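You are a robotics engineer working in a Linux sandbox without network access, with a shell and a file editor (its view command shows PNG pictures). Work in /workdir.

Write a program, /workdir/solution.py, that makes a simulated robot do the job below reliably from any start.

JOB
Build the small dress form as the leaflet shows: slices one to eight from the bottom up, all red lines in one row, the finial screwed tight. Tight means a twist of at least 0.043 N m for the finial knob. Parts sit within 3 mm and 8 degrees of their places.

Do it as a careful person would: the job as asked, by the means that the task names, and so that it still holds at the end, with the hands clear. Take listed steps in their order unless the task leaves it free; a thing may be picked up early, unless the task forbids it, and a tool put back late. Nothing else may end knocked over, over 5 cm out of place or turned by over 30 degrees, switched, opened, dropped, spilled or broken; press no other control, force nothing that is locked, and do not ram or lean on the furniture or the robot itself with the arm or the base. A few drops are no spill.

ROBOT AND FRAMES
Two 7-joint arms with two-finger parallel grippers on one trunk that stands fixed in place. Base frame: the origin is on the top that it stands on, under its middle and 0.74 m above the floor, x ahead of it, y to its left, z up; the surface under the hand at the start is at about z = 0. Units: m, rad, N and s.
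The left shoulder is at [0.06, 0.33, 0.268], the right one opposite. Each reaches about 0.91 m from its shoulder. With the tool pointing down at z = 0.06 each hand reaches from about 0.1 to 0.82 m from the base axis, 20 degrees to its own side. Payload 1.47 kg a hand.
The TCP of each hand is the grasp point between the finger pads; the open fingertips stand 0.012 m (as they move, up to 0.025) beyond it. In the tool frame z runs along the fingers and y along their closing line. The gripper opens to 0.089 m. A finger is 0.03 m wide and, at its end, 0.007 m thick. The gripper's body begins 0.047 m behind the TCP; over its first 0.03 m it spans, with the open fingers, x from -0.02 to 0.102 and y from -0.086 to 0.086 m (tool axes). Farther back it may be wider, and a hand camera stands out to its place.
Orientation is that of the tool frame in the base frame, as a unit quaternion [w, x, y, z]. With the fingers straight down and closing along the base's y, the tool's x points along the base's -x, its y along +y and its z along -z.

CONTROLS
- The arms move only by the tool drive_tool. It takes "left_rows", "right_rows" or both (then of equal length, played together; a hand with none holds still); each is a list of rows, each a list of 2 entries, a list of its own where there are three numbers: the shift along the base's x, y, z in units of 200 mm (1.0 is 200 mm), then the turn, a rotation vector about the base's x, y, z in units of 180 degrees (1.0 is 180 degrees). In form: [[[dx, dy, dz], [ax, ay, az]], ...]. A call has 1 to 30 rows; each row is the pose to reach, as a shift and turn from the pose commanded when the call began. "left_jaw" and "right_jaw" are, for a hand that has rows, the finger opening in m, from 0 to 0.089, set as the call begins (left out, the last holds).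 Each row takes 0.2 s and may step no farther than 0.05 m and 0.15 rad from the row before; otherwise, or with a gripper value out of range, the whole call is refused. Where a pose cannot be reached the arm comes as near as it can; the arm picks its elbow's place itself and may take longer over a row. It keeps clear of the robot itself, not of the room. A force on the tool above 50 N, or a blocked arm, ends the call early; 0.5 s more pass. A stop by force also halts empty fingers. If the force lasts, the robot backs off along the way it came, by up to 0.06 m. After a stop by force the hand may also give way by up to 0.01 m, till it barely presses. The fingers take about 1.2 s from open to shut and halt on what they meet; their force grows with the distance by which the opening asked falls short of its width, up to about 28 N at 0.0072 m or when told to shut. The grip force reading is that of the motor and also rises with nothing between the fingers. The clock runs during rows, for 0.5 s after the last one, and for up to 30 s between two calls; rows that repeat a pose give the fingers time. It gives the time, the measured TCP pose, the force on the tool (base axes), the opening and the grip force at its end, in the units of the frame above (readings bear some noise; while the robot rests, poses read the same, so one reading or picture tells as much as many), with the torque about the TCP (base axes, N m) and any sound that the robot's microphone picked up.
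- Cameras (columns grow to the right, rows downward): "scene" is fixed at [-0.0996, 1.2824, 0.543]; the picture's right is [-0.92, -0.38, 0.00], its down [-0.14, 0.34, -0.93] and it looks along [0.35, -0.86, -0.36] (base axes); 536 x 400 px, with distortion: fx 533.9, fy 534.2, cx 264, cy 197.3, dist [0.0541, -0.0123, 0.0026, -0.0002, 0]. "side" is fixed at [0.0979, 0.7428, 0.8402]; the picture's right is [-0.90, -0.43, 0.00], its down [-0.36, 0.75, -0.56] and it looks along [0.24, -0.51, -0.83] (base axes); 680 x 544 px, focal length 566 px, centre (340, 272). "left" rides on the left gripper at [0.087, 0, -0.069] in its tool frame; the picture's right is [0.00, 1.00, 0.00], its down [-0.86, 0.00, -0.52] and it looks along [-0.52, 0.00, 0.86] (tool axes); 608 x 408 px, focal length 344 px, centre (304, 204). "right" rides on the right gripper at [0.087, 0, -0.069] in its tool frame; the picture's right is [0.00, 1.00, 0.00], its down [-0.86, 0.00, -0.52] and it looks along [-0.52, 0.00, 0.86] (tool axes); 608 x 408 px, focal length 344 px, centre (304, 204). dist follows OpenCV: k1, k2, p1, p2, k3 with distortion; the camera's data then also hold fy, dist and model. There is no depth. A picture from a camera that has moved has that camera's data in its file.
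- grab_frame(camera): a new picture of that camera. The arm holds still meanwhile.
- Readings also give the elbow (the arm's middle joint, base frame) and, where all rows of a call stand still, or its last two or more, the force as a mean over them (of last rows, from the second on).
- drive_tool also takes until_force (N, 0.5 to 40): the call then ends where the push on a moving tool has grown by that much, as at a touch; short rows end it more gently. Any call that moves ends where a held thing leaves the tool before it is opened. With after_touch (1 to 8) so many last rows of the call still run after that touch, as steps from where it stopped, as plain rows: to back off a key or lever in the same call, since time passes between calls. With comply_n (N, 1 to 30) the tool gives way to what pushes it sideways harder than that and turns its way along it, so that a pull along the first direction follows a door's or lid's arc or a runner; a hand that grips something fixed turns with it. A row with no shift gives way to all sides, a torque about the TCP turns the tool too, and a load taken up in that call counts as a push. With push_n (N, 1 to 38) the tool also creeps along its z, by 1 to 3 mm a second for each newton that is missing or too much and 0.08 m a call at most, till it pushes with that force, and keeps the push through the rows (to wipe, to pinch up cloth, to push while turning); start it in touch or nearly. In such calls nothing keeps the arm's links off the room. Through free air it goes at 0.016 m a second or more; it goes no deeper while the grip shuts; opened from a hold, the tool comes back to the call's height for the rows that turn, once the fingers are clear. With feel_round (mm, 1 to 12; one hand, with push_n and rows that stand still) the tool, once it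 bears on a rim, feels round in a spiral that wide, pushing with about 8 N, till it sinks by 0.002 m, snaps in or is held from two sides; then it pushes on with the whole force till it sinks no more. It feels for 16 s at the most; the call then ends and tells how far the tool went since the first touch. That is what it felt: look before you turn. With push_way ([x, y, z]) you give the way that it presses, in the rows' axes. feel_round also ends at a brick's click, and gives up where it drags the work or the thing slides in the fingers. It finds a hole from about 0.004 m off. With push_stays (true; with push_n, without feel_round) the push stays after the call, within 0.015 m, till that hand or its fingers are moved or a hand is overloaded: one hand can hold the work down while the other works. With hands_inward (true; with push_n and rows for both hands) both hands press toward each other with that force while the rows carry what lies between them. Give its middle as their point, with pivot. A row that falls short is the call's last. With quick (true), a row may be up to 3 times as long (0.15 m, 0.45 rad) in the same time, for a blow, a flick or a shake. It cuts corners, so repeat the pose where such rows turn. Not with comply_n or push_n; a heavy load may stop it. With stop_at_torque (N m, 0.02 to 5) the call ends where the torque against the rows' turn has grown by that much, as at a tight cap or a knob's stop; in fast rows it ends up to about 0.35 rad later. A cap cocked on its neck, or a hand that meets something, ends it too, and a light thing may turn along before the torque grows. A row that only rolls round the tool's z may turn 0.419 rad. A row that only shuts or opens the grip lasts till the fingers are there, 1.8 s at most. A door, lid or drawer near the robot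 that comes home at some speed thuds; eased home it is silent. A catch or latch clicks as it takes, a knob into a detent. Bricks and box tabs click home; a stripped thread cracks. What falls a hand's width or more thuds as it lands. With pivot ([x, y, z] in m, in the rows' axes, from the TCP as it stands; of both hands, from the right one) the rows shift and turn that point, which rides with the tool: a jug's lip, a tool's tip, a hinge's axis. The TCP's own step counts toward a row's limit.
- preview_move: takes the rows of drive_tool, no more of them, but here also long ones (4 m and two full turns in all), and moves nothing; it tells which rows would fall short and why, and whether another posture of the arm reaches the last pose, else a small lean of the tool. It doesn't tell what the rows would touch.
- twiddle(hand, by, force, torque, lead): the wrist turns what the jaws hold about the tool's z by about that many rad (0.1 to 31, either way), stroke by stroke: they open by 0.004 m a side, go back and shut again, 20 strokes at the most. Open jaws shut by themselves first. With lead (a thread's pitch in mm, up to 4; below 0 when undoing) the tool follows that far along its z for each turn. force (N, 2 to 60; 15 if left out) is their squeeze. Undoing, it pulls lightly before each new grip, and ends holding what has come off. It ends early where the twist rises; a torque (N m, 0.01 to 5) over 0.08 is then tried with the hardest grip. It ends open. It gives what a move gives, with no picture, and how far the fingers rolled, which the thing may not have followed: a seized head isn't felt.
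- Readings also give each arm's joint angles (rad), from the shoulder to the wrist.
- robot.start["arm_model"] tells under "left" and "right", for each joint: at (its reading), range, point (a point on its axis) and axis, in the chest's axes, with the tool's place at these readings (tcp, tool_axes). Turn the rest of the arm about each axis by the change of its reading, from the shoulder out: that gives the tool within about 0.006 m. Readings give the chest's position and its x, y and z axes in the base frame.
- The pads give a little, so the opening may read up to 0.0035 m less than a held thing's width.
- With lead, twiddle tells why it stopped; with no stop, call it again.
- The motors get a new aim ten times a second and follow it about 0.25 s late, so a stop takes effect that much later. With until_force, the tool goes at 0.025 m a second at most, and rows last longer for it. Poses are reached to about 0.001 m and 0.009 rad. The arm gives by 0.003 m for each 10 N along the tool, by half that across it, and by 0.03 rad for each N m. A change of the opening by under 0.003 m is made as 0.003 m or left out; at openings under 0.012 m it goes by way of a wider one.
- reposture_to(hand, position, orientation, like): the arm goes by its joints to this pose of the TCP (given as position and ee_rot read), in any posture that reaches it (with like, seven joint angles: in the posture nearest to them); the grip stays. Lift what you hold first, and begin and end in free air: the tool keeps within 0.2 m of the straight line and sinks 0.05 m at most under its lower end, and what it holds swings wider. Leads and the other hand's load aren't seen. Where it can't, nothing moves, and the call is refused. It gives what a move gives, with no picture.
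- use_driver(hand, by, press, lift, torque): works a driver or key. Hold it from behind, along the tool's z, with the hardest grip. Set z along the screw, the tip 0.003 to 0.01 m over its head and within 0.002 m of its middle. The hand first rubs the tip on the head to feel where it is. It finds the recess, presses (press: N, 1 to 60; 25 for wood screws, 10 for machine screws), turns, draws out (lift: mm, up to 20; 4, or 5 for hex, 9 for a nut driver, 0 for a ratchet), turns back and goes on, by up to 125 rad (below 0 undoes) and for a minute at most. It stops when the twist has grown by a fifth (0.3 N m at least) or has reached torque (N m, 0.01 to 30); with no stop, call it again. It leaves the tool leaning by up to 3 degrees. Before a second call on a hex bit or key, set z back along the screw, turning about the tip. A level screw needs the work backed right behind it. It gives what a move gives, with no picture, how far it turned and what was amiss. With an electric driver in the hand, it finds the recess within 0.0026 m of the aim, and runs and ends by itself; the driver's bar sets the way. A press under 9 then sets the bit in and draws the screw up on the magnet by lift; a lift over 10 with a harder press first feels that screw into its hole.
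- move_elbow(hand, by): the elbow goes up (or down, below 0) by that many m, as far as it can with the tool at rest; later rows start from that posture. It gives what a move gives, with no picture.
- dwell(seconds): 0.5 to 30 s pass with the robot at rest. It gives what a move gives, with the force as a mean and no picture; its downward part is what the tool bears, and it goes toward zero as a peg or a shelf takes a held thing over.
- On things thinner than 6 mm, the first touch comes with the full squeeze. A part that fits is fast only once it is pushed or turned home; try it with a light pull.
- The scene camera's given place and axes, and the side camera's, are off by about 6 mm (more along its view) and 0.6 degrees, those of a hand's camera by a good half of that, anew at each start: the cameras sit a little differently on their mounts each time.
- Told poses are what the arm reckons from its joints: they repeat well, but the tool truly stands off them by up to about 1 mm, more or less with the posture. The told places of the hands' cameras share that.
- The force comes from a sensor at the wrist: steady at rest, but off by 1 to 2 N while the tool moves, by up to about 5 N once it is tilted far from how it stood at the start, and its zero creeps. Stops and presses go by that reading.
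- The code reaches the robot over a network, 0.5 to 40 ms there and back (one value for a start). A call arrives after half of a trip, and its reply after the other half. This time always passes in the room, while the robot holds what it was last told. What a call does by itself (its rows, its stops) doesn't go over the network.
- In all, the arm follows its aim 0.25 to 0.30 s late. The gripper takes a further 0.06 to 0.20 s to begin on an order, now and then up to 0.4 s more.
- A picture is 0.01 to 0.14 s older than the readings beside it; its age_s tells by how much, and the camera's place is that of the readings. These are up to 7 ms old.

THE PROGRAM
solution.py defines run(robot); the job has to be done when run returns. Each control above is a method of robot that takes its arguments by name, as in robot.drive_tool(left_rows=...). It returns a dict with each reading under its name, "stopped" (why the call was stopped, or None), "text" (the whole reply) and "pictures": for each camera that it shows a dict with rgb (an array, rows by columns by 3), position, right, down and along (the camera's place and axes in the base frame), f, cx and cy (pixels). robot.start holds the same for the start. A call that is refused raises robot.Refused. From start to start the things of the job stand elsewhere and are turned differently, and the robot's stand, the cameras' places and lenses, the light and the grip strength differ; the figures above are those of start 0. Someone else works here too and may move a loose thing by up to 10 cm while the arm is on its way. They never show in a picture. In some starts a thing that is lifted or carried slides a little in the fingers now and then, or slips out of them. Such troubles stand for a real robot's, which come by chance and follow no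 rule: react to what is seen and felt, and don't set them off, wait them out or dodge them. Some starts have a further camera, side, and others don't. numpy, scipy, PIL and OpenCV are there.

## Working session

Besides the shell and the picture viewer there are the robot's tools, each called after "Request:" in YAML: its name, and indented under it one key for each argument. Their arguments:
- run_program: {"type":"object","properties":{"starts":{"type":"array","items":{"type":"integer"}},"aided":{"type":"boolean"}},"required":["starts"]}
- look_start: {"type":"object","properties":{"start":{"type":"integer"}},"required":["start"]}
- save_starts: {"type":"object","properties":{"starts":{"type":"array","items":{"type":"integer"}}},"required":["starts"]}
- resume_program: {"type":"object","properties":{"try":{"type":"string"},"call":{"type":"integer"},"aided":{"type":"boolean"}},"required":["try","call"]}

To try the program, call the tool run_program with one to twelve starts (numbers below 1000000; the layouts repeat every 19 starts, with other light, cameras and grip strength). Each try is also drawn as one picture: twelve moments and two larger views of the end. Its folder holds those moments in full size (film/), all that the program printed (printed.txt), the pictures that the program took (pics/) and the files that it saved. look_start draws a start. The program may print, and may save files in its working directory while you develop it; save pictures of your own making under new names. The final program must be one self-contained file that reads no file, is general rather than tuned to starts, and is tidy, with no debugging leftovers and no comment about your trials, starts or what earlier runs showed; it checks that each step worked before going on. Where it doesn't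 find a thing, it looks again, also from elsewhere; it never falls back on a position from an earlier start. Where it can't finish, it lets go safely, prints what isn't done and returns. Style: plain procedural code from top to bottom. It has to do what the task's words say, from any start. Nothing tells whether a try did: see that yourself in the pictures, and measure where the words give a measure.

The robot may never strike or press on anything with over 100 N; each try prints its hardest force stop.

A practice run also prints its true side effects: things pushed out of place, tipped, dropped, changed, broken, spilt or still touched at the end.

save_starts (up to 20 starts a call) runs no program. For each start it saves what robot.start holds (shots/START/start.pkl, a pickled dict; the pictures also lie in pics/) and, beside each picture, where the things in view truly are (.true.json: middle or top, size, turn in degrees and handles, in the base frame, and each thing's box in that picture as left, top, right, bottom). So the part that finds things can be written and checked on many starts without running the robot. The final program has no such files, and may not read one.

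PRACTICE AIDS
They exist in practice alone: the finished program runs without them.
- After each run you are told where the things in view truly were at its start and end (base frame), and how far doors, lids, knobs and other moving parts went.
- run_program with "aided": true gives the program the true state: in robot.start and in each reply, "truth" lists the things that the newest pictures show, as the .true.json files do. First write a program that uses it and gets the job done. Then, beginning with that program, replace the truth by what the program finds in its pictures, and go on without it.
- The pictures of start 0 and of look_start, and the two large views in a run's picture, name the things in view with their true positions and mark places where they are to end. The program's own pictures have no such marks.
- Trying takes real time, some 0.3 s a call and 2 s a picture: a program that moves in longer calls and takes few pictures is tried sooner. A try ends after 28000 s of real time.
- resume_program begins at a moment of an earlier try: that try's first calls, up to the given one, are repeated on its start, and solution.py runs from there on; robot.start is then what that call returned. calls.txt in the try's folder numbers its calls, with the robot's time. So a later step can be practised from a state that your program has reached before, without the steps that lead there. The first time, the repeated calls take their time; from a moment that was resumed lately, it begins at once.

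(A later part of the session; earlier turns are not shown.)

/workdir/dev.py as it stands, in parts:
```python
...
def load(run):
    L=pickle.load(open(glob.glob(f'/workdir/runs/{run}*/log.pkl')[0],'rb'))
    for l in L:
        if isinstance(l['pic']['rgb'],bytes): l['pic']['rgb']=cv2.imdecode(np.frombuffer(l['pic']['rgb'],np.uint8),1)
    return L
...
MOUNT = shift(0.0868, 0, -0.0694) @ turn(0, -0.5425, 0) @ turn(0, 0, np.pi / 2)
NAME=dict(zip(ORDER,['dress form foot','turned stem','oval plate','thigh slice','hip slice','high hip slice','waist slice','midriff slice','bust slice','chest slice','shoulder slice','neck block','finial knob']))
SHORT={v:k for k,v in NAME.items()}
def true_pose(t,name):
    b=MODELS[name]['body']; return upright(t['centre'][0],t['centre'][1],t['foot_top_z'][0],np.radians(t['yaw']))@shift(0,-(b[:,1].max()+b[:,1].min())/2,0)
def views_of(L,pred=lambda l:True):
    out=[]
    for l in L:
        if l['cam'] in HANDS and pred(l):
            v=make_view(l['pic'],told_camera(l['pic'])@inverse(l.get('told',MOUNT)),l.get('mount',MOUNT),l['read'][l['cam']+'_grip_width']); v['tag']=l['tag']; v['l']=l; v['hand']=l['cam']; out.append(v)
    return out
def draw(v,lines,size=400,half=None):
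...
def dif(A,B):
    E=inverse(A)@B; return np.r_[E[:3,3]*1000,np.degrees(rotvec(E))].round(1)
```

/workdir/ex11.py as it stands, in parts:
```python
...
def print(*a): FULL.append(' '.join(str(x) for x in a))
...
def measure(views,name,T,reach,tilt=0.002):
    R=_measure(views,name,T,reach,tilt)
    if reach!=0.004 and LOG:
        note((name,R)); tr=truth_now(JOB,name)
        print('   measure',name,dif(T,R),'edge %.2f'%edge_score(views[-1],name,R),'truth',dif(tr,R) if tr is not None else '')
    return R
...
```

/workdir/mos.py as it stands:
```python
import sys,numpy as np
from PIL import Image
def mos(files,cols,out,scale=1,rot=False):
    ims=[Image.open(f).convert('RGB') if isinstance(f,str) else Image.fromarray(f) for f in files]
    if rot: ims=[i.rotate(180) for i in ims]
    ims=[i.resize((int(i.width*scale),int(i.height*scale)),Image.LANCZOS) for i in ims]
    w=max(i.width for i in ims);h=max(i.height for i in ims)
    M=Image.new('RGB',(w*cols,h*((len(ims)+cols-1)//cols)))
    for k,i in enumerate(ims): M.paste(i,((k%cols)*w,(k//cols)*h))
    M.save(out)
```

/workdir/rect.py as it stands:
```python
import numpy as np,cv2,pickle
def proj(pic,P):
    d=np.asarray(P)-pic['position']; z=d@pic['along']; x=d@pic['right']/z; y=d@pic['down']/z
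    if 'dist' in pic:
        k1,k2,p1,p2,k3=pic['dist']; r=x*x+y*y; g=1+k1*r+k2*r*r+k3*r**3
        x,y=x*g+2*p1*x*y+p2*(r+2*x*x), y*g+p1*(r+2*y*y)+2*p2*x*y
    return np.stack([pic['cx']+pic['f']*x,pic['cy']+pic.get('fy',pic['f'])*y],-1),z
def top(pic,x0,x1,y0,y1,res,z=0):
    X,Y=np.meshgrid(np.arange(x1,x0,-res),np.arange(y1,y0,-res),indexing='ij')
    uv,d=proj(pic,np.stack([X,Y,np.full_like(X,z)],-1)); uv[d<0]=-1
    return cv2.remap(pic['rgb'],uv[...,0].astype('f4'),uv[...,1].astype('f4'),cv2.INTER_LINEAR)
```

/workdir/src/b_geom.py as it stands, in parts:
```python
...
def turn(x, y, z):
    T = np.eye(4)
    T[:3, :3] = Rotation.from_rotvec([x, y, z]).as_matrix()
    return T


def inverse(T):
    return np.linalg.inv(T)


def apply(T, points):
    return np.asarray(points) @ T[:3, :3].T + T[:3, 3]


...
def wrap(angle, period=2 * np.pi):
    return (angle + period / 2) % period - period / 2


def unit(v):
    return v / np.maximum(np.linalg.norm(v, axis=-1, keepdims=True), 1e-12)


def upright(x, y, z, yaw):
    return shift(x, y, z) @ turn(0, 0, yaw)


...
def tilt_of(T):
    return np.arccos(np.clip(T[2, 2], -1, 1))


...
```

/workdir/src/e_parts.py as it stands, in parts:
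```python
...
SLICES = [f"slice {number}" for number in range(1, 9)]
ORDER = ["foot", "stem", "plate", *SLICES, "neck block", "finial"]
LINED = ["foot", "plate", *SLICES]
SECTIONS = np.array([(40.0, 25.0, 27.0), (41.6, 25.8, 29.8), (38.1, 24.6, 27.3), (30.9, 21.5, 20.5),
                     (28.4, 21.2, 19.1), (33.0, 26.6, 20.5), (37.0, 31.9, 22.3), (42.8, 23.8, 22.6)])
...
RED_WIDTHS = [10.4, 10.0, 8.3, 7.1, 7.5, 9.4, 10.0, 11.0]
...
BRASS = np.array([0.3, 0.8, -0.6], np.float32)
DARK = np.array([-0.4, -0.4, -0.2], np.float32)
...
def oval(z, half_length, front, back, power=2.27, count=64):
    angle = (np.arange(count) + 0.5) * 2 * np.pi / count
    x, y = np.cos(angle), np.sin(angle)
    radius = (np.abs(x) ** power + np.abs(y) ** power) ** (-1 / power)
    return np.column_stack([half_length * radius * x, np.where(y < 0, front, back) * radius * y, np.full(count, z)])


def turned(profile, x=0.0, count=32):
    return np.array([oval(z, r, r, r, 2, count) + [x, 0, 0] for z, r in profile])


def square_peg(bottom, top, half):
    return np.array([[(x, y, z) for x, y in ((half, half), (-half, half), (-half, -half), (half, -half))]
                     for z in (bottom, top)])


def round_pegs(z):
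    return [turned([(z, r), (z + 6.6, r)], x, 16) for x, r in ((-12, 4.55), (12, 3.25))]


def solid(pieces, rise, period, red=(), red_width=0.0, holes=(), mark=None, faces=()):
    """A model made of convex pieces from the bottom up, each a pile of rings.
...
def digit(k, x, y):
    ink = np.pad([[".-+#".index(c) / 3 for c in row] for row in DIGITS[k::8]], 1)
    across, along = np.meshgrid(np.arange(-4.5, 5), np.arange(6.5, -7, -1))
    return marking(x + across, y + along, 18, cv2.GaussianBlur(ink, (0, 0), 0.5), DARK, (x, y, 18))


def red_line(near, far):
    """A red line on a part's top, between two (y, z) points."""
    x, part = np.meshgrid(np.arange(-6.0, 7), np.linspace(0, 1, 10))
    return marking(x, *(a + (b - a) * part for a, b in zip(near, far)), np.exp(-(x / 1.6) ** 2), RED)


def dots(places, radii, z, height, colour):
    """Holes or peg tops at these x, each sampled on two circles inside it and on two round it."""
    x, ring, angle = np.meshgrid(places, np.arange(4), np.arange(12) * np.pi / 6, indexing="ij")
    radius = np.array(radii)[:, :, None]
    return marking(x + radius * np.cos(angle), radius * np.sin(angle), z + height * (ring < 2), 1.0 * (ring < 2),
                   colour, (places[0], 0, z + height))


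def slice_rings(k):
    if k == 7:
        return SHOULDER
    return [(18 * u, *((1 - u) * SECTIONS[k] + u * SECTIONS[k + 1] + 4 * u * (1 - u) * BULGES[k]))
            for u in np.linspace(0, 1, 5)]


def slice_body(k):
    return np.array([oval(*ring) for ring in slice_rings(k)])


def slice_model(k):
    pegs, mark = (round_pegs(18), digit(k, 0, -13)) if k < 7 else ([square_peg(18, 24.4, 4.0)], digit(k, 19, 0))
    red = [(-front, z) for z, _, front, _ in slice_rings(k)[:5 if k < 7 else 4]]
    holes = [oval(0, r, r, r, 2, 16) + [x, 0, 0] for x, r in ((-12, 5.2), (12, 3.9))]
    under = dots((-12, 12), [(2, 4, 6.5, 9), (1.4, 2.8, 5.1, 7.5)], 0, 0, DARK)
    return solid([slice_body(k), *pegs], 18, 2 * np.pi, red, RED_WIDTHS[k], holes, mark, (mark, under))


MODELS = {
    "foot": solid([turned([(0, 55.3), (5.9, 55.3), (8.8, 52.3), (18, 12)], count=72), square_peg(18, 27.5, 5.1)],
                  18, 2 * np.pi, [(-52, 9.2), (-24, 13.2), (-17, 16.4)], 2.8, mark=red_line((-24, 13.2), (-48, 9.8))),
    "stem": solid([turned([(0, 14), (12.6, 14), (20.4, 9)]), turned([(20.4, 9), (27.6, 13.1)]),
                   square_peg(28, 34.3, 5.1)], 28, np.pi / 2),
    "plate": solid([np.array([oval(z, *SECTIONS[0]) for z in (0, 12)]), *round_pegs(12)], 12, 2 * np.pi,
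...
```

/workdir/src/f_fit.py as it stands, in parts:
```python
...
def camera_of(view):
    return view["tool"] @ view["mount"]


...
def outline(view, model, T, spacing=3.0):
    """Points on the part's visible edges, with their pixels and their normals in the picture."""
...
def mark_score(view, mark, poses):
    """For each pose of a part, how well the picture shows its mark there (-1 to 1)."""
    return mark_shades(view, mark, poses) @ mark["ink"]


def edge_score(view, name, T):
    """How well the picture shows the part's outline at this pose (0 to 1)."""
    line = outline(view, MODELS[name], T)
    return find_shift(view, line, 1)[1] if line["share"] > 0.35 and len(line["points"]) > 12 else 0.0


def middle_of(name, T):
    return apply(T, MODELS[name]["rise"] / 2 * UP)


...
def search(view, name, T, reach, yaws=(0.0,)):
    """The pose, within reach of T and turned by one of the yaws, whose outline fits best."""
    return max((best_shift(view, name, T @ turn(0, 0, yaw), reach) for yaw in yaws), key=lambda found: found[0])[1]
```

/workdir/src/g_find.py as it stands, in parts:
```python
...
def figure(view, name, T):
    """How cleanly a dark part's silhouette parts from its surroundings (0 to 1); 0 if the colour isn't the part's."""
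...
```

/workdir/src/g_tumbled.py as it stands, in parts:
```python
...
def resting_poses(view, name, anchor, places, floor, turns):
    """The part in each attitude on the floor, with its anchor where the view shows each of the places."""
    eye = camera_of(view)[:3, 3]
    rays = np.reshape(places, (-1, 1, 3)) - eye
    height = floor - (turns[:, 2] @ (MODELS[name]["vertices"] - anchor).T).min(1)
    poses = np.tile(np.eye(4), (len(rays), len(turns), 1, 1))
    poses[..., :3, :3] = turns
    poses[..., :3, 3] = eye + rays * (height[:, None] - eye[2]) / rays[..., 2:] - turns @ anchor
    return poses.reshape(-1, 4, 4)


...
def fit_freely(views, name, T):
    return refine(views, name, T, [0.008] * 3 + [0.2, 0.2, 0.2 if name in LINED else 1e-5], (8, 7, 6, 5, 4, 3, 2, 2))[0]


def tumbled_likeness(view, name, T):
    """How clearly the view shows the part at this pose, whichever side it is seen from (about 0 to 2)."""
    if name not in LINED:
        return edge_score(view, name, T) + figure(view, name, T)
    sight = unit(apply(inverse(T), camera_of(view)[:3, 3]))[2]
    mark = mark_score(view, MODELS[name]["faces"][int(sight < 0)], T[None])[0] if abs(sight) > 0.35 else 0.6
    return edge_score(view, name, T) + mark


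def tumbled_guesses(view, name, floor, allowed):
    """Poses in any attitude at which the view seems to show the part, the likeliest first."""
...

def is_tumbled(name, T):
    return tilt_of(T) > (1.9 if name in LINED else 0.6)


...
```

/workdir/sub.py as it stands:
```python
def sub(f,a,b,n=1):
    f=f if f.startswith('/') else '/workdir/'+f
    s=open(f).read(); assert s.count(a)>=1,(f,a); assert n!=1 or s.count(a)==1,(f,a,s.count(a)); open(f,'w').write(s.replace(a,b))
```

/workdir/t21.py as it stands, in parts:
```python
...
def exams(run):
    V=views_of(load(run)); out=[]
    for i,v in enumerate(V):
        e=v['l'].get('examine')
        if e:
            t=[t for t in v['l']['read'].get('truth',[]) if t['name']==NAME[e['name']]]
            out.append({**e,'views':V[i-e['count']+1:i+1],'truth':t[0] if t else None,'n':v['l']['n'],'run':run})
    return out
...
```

View /workdir/v/a.png

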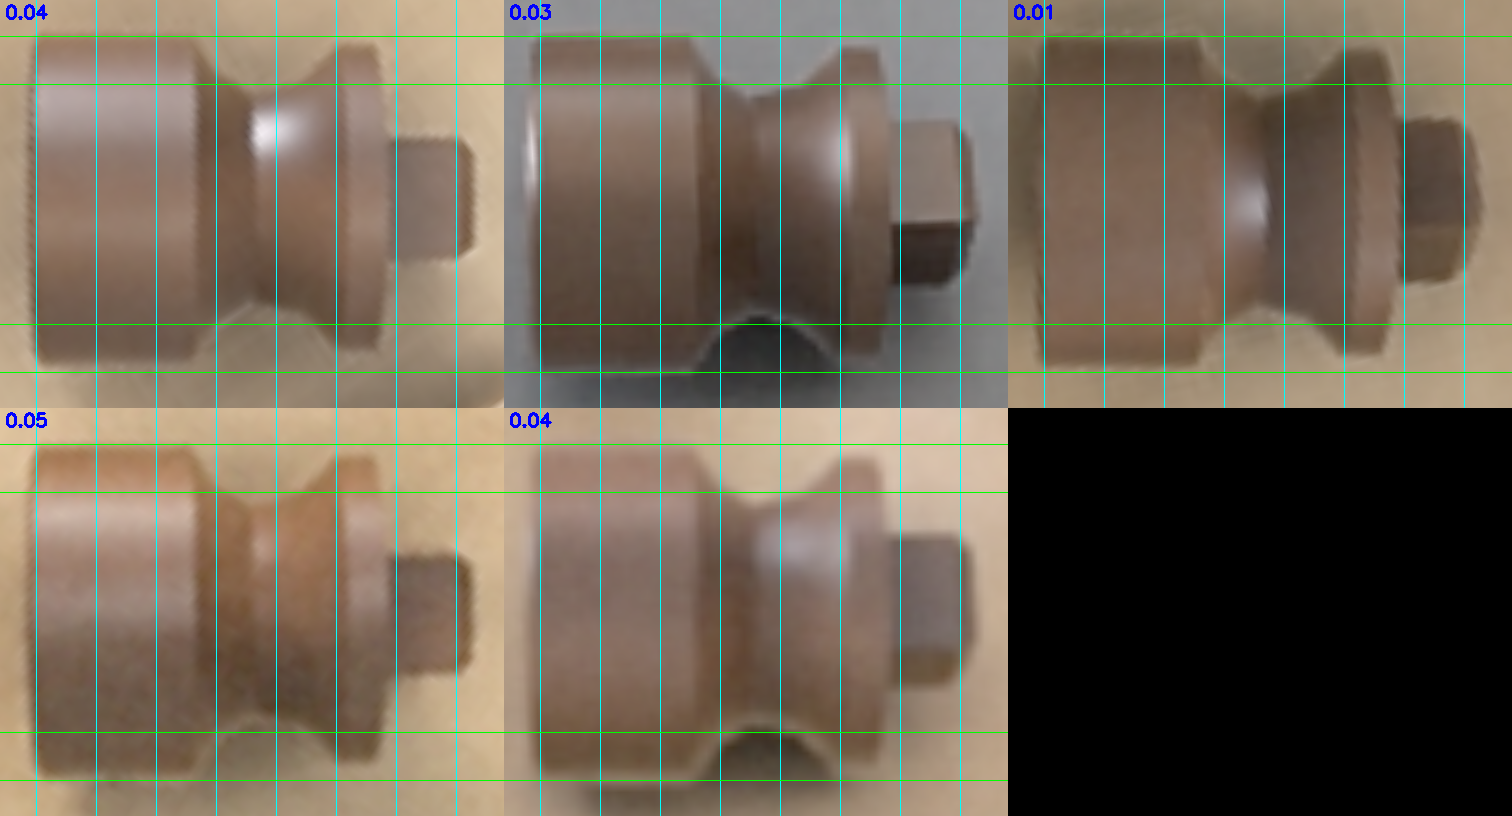

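```bash
cd /workdir && export OMP_NUM_THREADS=1 OPENBLAS_NUM_THREADS=1 && cat > t22.py <<'E'
from dev import *
import copy
old=MODELS['stem']
cands={'old':old,
 'new':solid([turned([(0,13.8),(13.1,13.8),(18.2,8.9)]),turned([(18.2,8.9),(25.2,12.8),(27.8,12.8)]),square_peg(28,34.5,5.1)],28,np.pi/2),
 'new2':solid([turned([(0,13.9),(13.1,13.9),(18.2,8.9)]),turned([(18.2,8.9),(25.2,12.9),(27.6,12.9)]),square_peg(28,34.3,5.1)],28,np.pi/2),
 'new3':solid([turned([(0,13.8),(13.1,13.8),(18.2,8.9)]),turned([(18.2,8.9),(25.2,12.8),(28,12.8)]),square_peg(28,35,5.0)],28,np.pi/2)}
data=[]
for run in sorted(glob.glob('runs/021_*')):
    for v in views_of(load(run[5:]),lambda l:l.get('fits') and 'truth' in l['read']):
        for n,T in v['l']['fits']:
            t=[t for t in v['l']['read']['truth'] if t['name']=='turned stem']
            if n=='stem' and t and t[0]['tilt']==0: data.append((v,T,true_pose(t[0],'stem')))
print(len(data))
for k,m in cands.items():
    MODELS['stem']=m; R=[]
    for v,T,tr in data:
        F=measure([v],'stem',T,0.003); d=dif(tr,F); cam=unit((camera_of(v)-tr)[:3,3]*[1,1,0])
        R.append([edge_score(v,'stem',F),np.hypot(*d[:2]),(F-tr)[:3,3]@cam*1000,d[2],abs(wrap(d[5],90))])
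    R=np.array(R); print(k,'edge,xy,toward cam,z,yaw  mean',R.mean(0).round(2),'sd',R.std(0).round(2),'min edge',R[:,0].min().round(2))
E
python3 t22.py
```

```text
68
old edge,xy,toward cam,z,yaw  mean [0.58 0.74 0.16 0.18 2.22] sd [0.05 0.34 0.61 0.61 3.08] min edge 0.47
new edge,xy,toward cam,z,yaw  mean [0.56 1.12 0.94 1.51 1.92] sd [0.05 0.54 0.65 0.79 3.08] min edge 0.45
new2 edge,xy,toward cam,z,yaw  mean [0.57 0.93 0.68 1.16 1.84] sd [0.05 0.49 0.62 0.63 2.63] min edge 0.45
new3 edge,xy,toward cam,z,yaw  mean [0.56 1.03 0.79 1.11 2.76] sd [0.05 0.54 0.69 0.94 3.59] min edge 0.46
```

```bash
cd /workdir && export OMP_NUM_THREADS=1 OPENBLAS_NUM_THREADS=1 && python3 - <<'E'
import re
s=open('t22.py').read()
a=s.index("cands="); b=s.index("data=[]")
s=s[:a]+'''cands={'old':old,
 'a':solid([turned([(0,14),(12.6,14),(18.3,9)]),turned([(18.3,9),(25.2,13.1),(27.6,13.1)]),square_peg(28,34.3,5.1)],28,np.pi/2),
 'b':solid([turned([(0,14),(13,14),(18.3,9)]),turned([(18.3,9),(25.6,13),(27.6,13.1)]),square_peg(28,34.6,5.1)],28,np.pi/2),
 'c':solid([turned([(0,14),(12.6,14),(18.3,9)]),turned([(18.3,9),(26,12.8),(27.6,13.1)]),square_peg(28,35,5.1)],28,np.pi/2)}
'''+s[b:]+'''
from t21 import exams
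X=[e for run in ('025_start0','025_start2','025_start5') for e in exams(run) if e['name']=='stem' and e['found'] is not None and abs(np.degrees(tilt_of(e['found']))-94)<5]
for k,m in cands.items():
    MODELS['stem']=m; o=[]
    for e in X:
        F=[fit_freely(e['views'],'stem',e['found']@turn(0,0,s)) for s in np.arange(3)*np.pi/6]
        o.append([round(float(np.mean([edge_score(v,'stem',T) for v in e['views']])),2) for T in F])
    print(k,o)
'''
open('t22.py','w').write(s)
E
python3 t22.py
```

```text
68
old edge,xy,toward cam,z,yaw  mean [0.58 0.74 0.16 0.18 2.22] sd [0.05 0.34 0.61 0.61 3.08] min edge 0.47
a edge,xy,toward cam,z,yaw  mean [0.56 0.73 0.17 0.16 2.14] sd [0.05 0.35 0.6  0.59 3.11] min edge 0.45
b edge,xy,toward cam,z,yaw  mean [0.57 0.72 0.13 0.07 2.34] sd [0.05 0.35 0.6  0.63 2.79] min edge 0.46
c edge,xy,toward cam,z,yaw  mean [ 0.57  0.7   0.08 -0.03  2.93] sd [0.05 0.36 0.59 0.63 3.54] min edge 0.46
old [[0.49, 0.46, 0.45], [0.47, 0.42, 0.43], [0.5, 0.5, 0.52], [0.46, 0.44, 0.42], [0.48, 0.46, 0.45]]
a [[0.5, 0.45, 0.45], [0.49, 0.44, 0.45], [0.54, 0.54, 0.56], [0.47, 0.45, 0.44], [0.5, 0.5, 0.49]]
b [[0.5, 0.45, 0.46], [0.5, 0.44, 0.44], [0.53, 0.53, 0.56], [0.48, 0.46, 0.44], [0.51, 0.49, 0.49]]
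c [[0.51, 0.46, 0.46], [0.5, 0.45, 0.46], [0.54, 0.54, 0.56], [0.48, 0.46, 0.45], [0.52, 0.49, 0.5]]
```

```bash
cd /workdir && export OMP_NUM_THREADS=1 OPENBLAS_NUM_THREADS=1 && python3 - <<'E'
from sub import sub
s=open('src/e_parts.py').read()
a=s.index('def slice_model'); 
s=s[:a]+'''def hole(radius):
    return dots((0,), [(0.35 * radius, 0.7 * radius, 1.65 * radius, 2.2 * radius)], 0, 0, DARK)


def slice_model(k):
    pegs, mark = (round_pegs(18), digit(k, 0, -13)) if k < 7 else ([square_peg(18, 24.4, 4.0)], digit(k, 19, 0))
    red = [(-front, z) for z, _, front, _ in slice_rings(k)[:5 if k < 7 else 4]]
    holes = [oval(0, r, r, r, 2, 16) + [x, 0, 0] for x, r in ((-12, 5.2), (12, 3.9))]
    under = dots((-12, 12), [(2, 4, 6.5, 9), (1.4, 2.8, 5.1, 7.5)], 0, 0, DARK)
    return solid([slice_body(k), *pegs], 18, 2 * np.pi, red, RED_WIDTHS[k], holes, mark, (mark, under))


STUD = dots((0,), [(0.7, 1.6, 7.5, 10)], 15, 7, BRASS)
MODELS = {
    "foot": solid([turned([(0, 55.3), (5.9, 55.3), (8.8, 52.3), (18, 12)], count=72), square_peg(18, 27.5, 5.1)],
                  18, 2 * np.pi, [(-52, 9.2), (-24, 13.2), (-17, 16.4)], 2.8, mark=red_line((-24, 13.2), (-48, 9.8))),
    "stem": solid([turned([(0, 14), (13, 14), (18.3, 9)]), turned([(18.3, 9), (25.6, 13), (27.6, 13.1)]),
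                   square_peg(28, 34.6, 5.1)], 28, np.pi / 2, faces=(None, hole(5.5))),
    "plate": solid([np.array([oval(z, *SECTIONS[0]) for z in (0, 12)]), *round_pegs(12)], 12, 2 * np.pi,
                   [(-25.3, 0), (-25.3, 12.3), (-11, 12.3)], 2.1, square_peg(0, 1, 5.6)[:1],
                   mark=red_line((-12, 12.3), (-22, 12.3)),
                   faces=(dots((-12, 12), [(1.5, 3, 11, 15), (1, 2, 10, 14)], 12, 6.6, -DARK), hole(5.5))),
    **{name: slice_model(k) for k, name in enumerate(SLICES)},
    "neck block": solid([turned([(0, 12.8), (14.9, 12.6)]), turned([(16, 2.8), (23.5, 2.6)], count=16)], 16, 0,
                        mark=STUD, faces=(STUD, hole(4.5))),
    "finial": solid([turned([(0, 8.9), (4, 9.7), (8, 10.5), (12, 10.9), (15, 10.5), (18, 9.1), (20, 5.2), (21, 2)])],
                    21, 0, holes=turned([(0, 3.0)], count=16), faces=(None, hole(3.0))),
    "torso": solid([slice_body(k) + [0, 0, 57.5 + 18 * k] for k in range(2, 8)], 202, 2 * np.pi)}
SEATS = dict(zip(ORDER, np.cumsum([0] + [MODELS[name]["rise"] for name in ORDER])))
'''
open('src/e_parts.py','w').write(s)
sub('src/g_tumbled.py','''    if name not in LINED:
        return edge_score(view, name, T) + figure(view, name, T)
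    sight = unit(apply(inverse(T), camera_of(view)[:3, 3]))[2]
    mark = mark_score(view, MODELS[name]["faces"][int(sight < 0)], T[None])[0] if abs(sight) > 0.35 else 0.6
    return edge_score(view, name, T) + mark
''','''    sight = unit(apply(inverse(T), camera_of(view)[:3, 3]))[2]
    face = MODELS[name]["faces"][int(sight < 0)]
    mark = mark_score(view, face, T[None])[0] if face and abs(sight) > 0.4 else 0.6
    return edge_score(view, name, T) + (mark if name in LINED else figure(view, name, T) + (mark - 0.6) / 3)
''')
sub('src/g_tumbled.py','''def is_tumbled(''','''def lowest_point(name, T):
    return apply(T, MODELS[name]["vertices"])[:, 2].min()


def likeliest_pose(views, name, guess):
    """The pose, in any attitude and near the guess, that best explains some close views: (likeness, pose)."""
    place, guesses = middle_of(name, guess), [guess]
    floor = max(lowest_point(name, guess), 0.0)
    for view in views:
        guesses += tumbled_guesses(view, name, floor, lambda places: np.hypot(*(places - place)[:, :2].T) < 0.035)[:4]
    if name not in LINED:
        guesses += [upright(*middle_of(name, T)[:2], floor, k * np.pi / 6) for k, T in enumerate(guesses[:3])]
    fits = [fit_freely(views, name, search(views[0], name, T, 0.004)) for T in guesses]
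    return max(((np.mean([tumbled_likeness(view, name, T) for view in views]) * (lowest_point(name, T) > -0.003), T)
                for T in fits), key=lambda fit: fit[0])


def is_tumbled(''')
E
cat > t23.py <<'E'
from t21 import *
cv2.setNumThreads(1)
def centre(name,T):
    v=MODELS[name]['vertices']; return apply(T,(v.min(0)+v.max(0))/2)
for run in sys.argv[1:]:
    for e in exams(run):
        n=e['name']; t0=time.time(); sc,T=likeliest_pose(e['views'],n,e['guess']); t=e['truth']
        d=(centre(n,T)-t['centre'])*1000 if t else None
        ok=t and np.linalg.norm(d)<4 and abs(np.degrees(tilt_of(T))-t['tilt'])<12
        print('%s %s #%d %-10s v%d lik %.2f edge %.2f tilt %.0f/%s d %s low %.0f  %.0fs'%('  ' if ok else 'XX',run[4:],e['n'],n,len(e['views']),sc,np.mean([edge_score(v,n,T) for v in e['views']]),np.degrees(tilt_of(T)),t and t['tilt'],t and d.round().astype(int),lowest_point(n,T)*1000,time.time()-t0))
        for v in e['views']: v.pop('maps',None)
E
(python3 t23.py 025_start0 025_start2 > /tmp/a.txt 2>&1 & python3 t23.py 025_start5 > /tmp/b.txt 2>&1; wait); cat /tmp/a.txt /tmp/b.txt | sed 's/start//' | awk '{printf "%s%s", $0, (NR%2?" | ":"\n")}'
```

```text
   0 #104 stem       v3 lik 1.12 edge 0.45 tilt 94/94 d [ 0  0 -1] low -1  1s |    0 #128 stem       v3 lik 1.19 edge 0.47 tilt 94/94 d [ 0  0 -1] low 5  1s
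   0 #155 stem       v3 lik 1.38 edge 0.56 tilt 0/0 d [ 0  0 -1] low -0  1s |    0 #183 stem       v3 lik 1.29 edge 0.54 tilt 94/94 d [0 0 0] low -1  2s
   0 #208 stem       v3 lik 1.32 edge 0.59 tilt 0/0 d [ 0  0 -1] low -0  2s |    0 #229 finial     v3 lik 1.41 edge 0.62 tilt 72/77 d [0 0 0] low 5  1s
   0 #249 finial     v3 lik 1.47 edge 0.56 tilt 74/78 d [-1  0  0] low 5  1s |    0 #267 finial     v3 lik 1.48 edge 0.59 tilt 68/78 d [0 0 0] low 5  1s
   0 #291 finial     v3 lik 1.56 edge 0.65 tilt 75/78 d [ 0 -1  0] low 6  1s |    0 #314 finial     v3 lik 1.42 edge 0.56 tilt 73/78 d [-1  0  0] low 5  1s
   0 #350 neck block v3 lik 1.63 edge 0.61 tilt 142/143 d [ 0  0 -1] low 5  1s |    0 #374 neck block v3 lik 1.73 edge 0.69 tilt 140/143 d [ 0  0 -1] low 5  1s
   0 #399 neck block v3 lik 1.55 edge 0.59 tilt 142/143 d [ 0  0 -1] low 5  1s |    0 #426 neck block v3 lik 1.55 edge 0.55 tilt 98/94 d [ 1  0 -1] low 5  1s
   0 #451 neck block v3 lik 1.72 edge 0.64 tilt 0/0 d [ 0  1 -1] low 5  1s |    0 #490 plate      v3 lik 1.65 edge 0.67 tilt 162/162 d [0 0 1] low 6  4s
   0 #510 plate      v3 lik 1.65 edge 0.67 tilt 162/162 d [0 1 1] low 6  4s |    0 #530 plate      v3 lik 1.63 edge 0.65 tilt 162/162 d [0 0 1] low 6  4s
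   0 #550 plate      v3 lik 1.62 edge 0.65 tilt 162/162 d [0 0 1] low 6  3s |    0 #570 plate      v3 lik 1.62 edge 0.64 tilt 162/162 d [0 0 1] low 6  4s
   0 #605 slice 8    v3 lik 1.68 edge 0.73 tilt 3/3 d [ 0  1 -1] low 6  3s |    0 #637 slice 8    v3 lik 1.62 edge 0.68 tilt 0/0 d [ 1 -1 -1] low -0  3s
   0 #661 slice 7    v3 lik 1.59 edge 0.68 tilt 0/0 d [ 0  1 -1] low 5  4s |    0 #691 slice 3    v3 lik 1.60 edge 0.68 tilt 19/19 d [ 0  1 -1] low 6  5s
   0 #717 slice 3    v3 lik 1.48 edge 0.57 tilt 0/0 d [ 0  0 -1] low -0  4s |    0 #739 slice 6    v3 lik 1.56 edge 0.62 tilt 21/20 d [0 1 0] low -0  4s
   0 #764 slice 6    v3 lik 1.63 edge 0.69 tilt 0/0 d [0 0 0] low 6  4s |    2 #91 stem       v3 lik 1.12 edge 0.43 tilt 2/0 d [-1  1  0] low -0  2s
XX 2 #110 stem       v3 lik 0.93 edge 0.35 tilt 14/0 d [3 1 2] low -0  2s |    2 #134 stem       v3 lik 1.23 edge 0.46 tilt 94/94 d [-1  1 -1] low -0  2s
   2 #160 stem       v3 lik 1.41 edge 0.61 tilt 1/0 d [ 0  1 -1] low -0  1s |    2 #182 finial     v3 lik 1.44 edge 0.57 tilt 79/79 d [ 0  0 -1] low 5  1s
   2 #200 finial     v3 lik 1.44 edge 0.59 tilt 73/79 d [ 0  0 -1] low 5  1s |    2 #224 finial     v3 lik 1.56 edge 0.70 tilt 75/79 d [-1  1 -1] low -1  1s
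   2 #249 finial     v3 lik 1.66 edge 0.70 tilt 2/0 d [-1  1 -1] low 5  1s |    2 #271 neck block v3 lik 1.63 edge 0.63 tilt 94/94 d [ 0  0 -1] low 5  1s
XX 2 #297 neck block v3 lik 0.40 edge 0.23 tilt 123/0 d [ -60 -210   -1] low -1  1s |    2 #309 neck block v3 lik 1.55 edge 0.72 tilt 0/0 d [ 0  0 -1] low -1  1s
   2 #330 neck block v3 lik 1.49 edge 0.71 tilt 0/0 d [ 0  0 -1] low -1  1s |    2 #352 plate      v3 lik 1.68 edge 0.71 tilt 0/0 d [ 0  1 -1] low 6  4s
   2 #378 slice 5    v3 lik 1.50 edge 0.61 tilt 0/0 d [ 0  0 -1] low -0  4s |    2 #402 slice 6    v3 lik 1.67 edge 0.70 tilt 163/163 d [0 1 1] low 0  4s
XX 2 #431 slice 6    v3 lik 0.81 edge 0.25 tilt 129/162 d [-216 -550   19] low 1  4s | XX 2 #446 slice 6    v3 lik 0.82 edge 0.36 tilt 169/162 d [-135   -4   -2] low 0  4s
XX 2 #464 slice 6    v3 lik 0.75 edge 0.35 tilt 152/162 d [-132 -334    5] low 2  3s |    2 #498 slice 6    v3 lik 1.68 edge 0.71 tilt 162/162 d [0 1 0] low -0  4s
XX 2 #540 slice 6    v3 lik 0.56 edge 0.27 tilt 164/162 d [-205 -550    8] low 7  5s | XX 2 #564 slice 6    v3 lik 0.67 edge 0.39 tilt 172/162 d [-136 -333   10] low 11  4s
   2 #583 slice 6    v3 lik 1.69 edge 0.71 tilt 162/162 d [0 1 0] low -1  4s |    2 #618 slice 6    v3 lik 1.69 edge 0.71 tilt 162/162 d [1 0 0] low -0  3s
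   2 #640 slice 6    v3 lik 1.69 edge 0.72 tilt 162/162 d [0 0 0] low -0  4s |    2 #679 slice 1    v3 lik 1.67 edge 0.70 tilt 158/160 d [0 1 0] low -1  4s
   2 #722 slice 1    v3 lik 1.61 edge 0.69 tilt 1/0 d [-1  1 -1] low 6  4s |    2 #744 slice 4    v3 lik 1.61 edge 0.70 tilt 1/0 d [ 0  0 -1] low 5  3s
XX 5 #94 stem       v1 lik 0.67 edge 0.20 tilt 4/94 d [-19  48   7] low 3  0s |    5 #115 stem       v3 lik 1.26 edge 0.51 tilt 94/94 d [ 0  0 -1] low -1  1s
XX 5 #140 stem       v3 lik 0.93 edge 0.36 tilt 120/94 d [2 0 3] low 1  1s | XX 5 #158 stem       v3 lik 1.05 edge 0.34 tilt 102/94 d [-1 -3  4] low 3  1s
XX 5 #193 stem       v3 lik 0.53 edge 0.22 tilt 3/94 d [ 25 669   6] low 2  2s | XX 5 #202 stem       v3 lik 1.17 edge 0.37 tilt 7/94 d [129 828   7] low 2  1s
XX 5 #213 stem       v3 lik 0.52 edge 0.19 tilt 36/94 d [ 22 717  13] low 5  2s | XX 5 #243 stem       v3 lik 0.63 edge 0.30 tilt 0/94 d [ 26 285   5] low 2  0s
XX 5 #262 stem       v1 lik 0.73 edge 0.25 tilt 97/94 d [-253  233    5] low 4  0s | XX 5 #272 stem       v1 lik 0.74 edge 0.33 tilt 53/94 d [-159  133   10] low 2  0s
XX 5 #299 stem       v3 lik 1.01 edge 0.30 tilt 33/94 d [133 830   7] low -1  1s | XX 5 #317 stem       v1 lik 0.11 edge 0.11 tilt 2/94 d [396 792   3] low -1  0s
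XX 5 #345 stem       v3 lik 0.45 edge 0.21 tilt 75/94 d [  25 1246   10] low 6  1s | XX 5 #365 stem       v3 lik 0.19 edge 0.19 tilt 3/94 d [ 50 533  21] low 17  0s
   5 #395 finial     v3 lik 1.40 edge 0.62 tilt 77/78 d [ 1  1 -1] low -1  1s |    5 #414 finial     v3 lik 1.42 edge 0.62 tilt 78/78 d [ 1  0 -1] low -1  1s
   5 #433 finial     v3 lik 1.41 edge 0.62 tilt 76/79 d [ 1  0 -1] low -2  1s |    5 #455 finial     v3 lik 1.44 edge 0.64 tilt 81/79 d [ 0  0 -2] low -2  1s
   5 #483 finial     v3 lik 1.34 edge 0.59 tilt 77/79 d [0 0 0] low -0  1s | XX 5 #521 neck block v3 lik 0.80 edge 0.44 tilt 4/143 d [-90  -2  -1] low 4  1s
XX 5 #531 neck block v3 lik 0.02 edge 0.09 tilt 63/143 d [-359  285    4] low 4  0s |    5 #549 neck block v3 lik 1.44 edge 0.52 tilt 142/143 d [-1  0  0] low 6  1s
   5 #567 neck block v3 lik 1.41 edge 0.51 tilt 142/143 d [-1  0  0] low 6  1s | XX 5 #585 neck block v3 lik 1.02 edge 0.34 tilt 166/143 d [-1 -1  4] low 9  1s
XX 5 #594 neck block v3 lik 0.64 edge 0.46 tilt 6/143 d [-90  -3  -5] low -1  0s |    5 #609 neck block v3 lik 1.35 edge 0.55 tilt 141/143 d [0 0 0] low 6  1s
   5 #629 neck block v3 lik 1.36 edge 0.52 tilt 141/143 d [0 0 0] low 6  1s |    5 #660 plate      v3 lik 1.62 edge 0.64 tilt 162/162 d [0 0 1] low 6  4s
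   5 #701 plate      v3 lik 1.70 edge 0.73 tilt 0/0 d [ 0  0 -1] low 0  4s |    5 #723 slice 4    v3 lik 1.71 edge 0.74 tilt 154/154 d [ 0 -1  1] low 6  3s
   5 #764 slice 4    v3 lik 1.54 edge 0.58 tilt 0/0 d [ 1  0 -1] low -0  4s |    5 #785 slice 2    v3 lik 1.68 edge 0.72 tilt 162/162 d [0 0 0] low -0  3s
   5 #825 slice 2    v3 lik 1.64 edge 0.69 tilt 0/0 d [ 0  0 -1] low 6  4s |    5 #848 slice 7    v3 lik 1.70 edge 0.73 tilt 160/160 d [0 0 0] low -0  3s
   5 #890 slice 7    v3 lik 1.65 edge 0.68 tilt 0/0 d [ 1  1 -1] low 6  4s |    5 #912 slice 1    v3 lik 1.61 edge 0.70 tilt 0/0 d [0 0 0] low 7  4s
```

```bash
cd /workdir && export OMP_NUM_THREADS=1 OPENBLAS_NUM_THREADS=1 && cat > t24.py <<'E'
from t21 import *
ims=[]
for arg in sys.argv[1:]:
    run,ns=arg.split(':'); ns=[int(n) for n in ns.split(',')]
    for e in exams(run):
        if e['n'] in ns:
            sc,T=likeliest_pose(e['views'],e['name'],e['guess'])
            for v in (e['views']+e['views']*2)[:3]:
                im=draw(v,[outline(v,MODELS[e['name']],T,3),outline(v,MODELS[e['name']],e['guess'],7)],260,half=60 if e['name'] not in LINED else 120).copy(); cv2.putText(im,'%s #%d %.2f %.2f'%(run[4:],e['n'],edge_score(v,e['name'],T),tumbled_likeness(v,e['name'],T)),(3,14),0,0.5,(0,0,255),1); ims.append(im)
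mos(ims,6,'v/a.png')
E
python3 t24.py 025_start2:91,110 025_start5:140,158,585,202 025_start0:104,128
```

```text
(no output)
```

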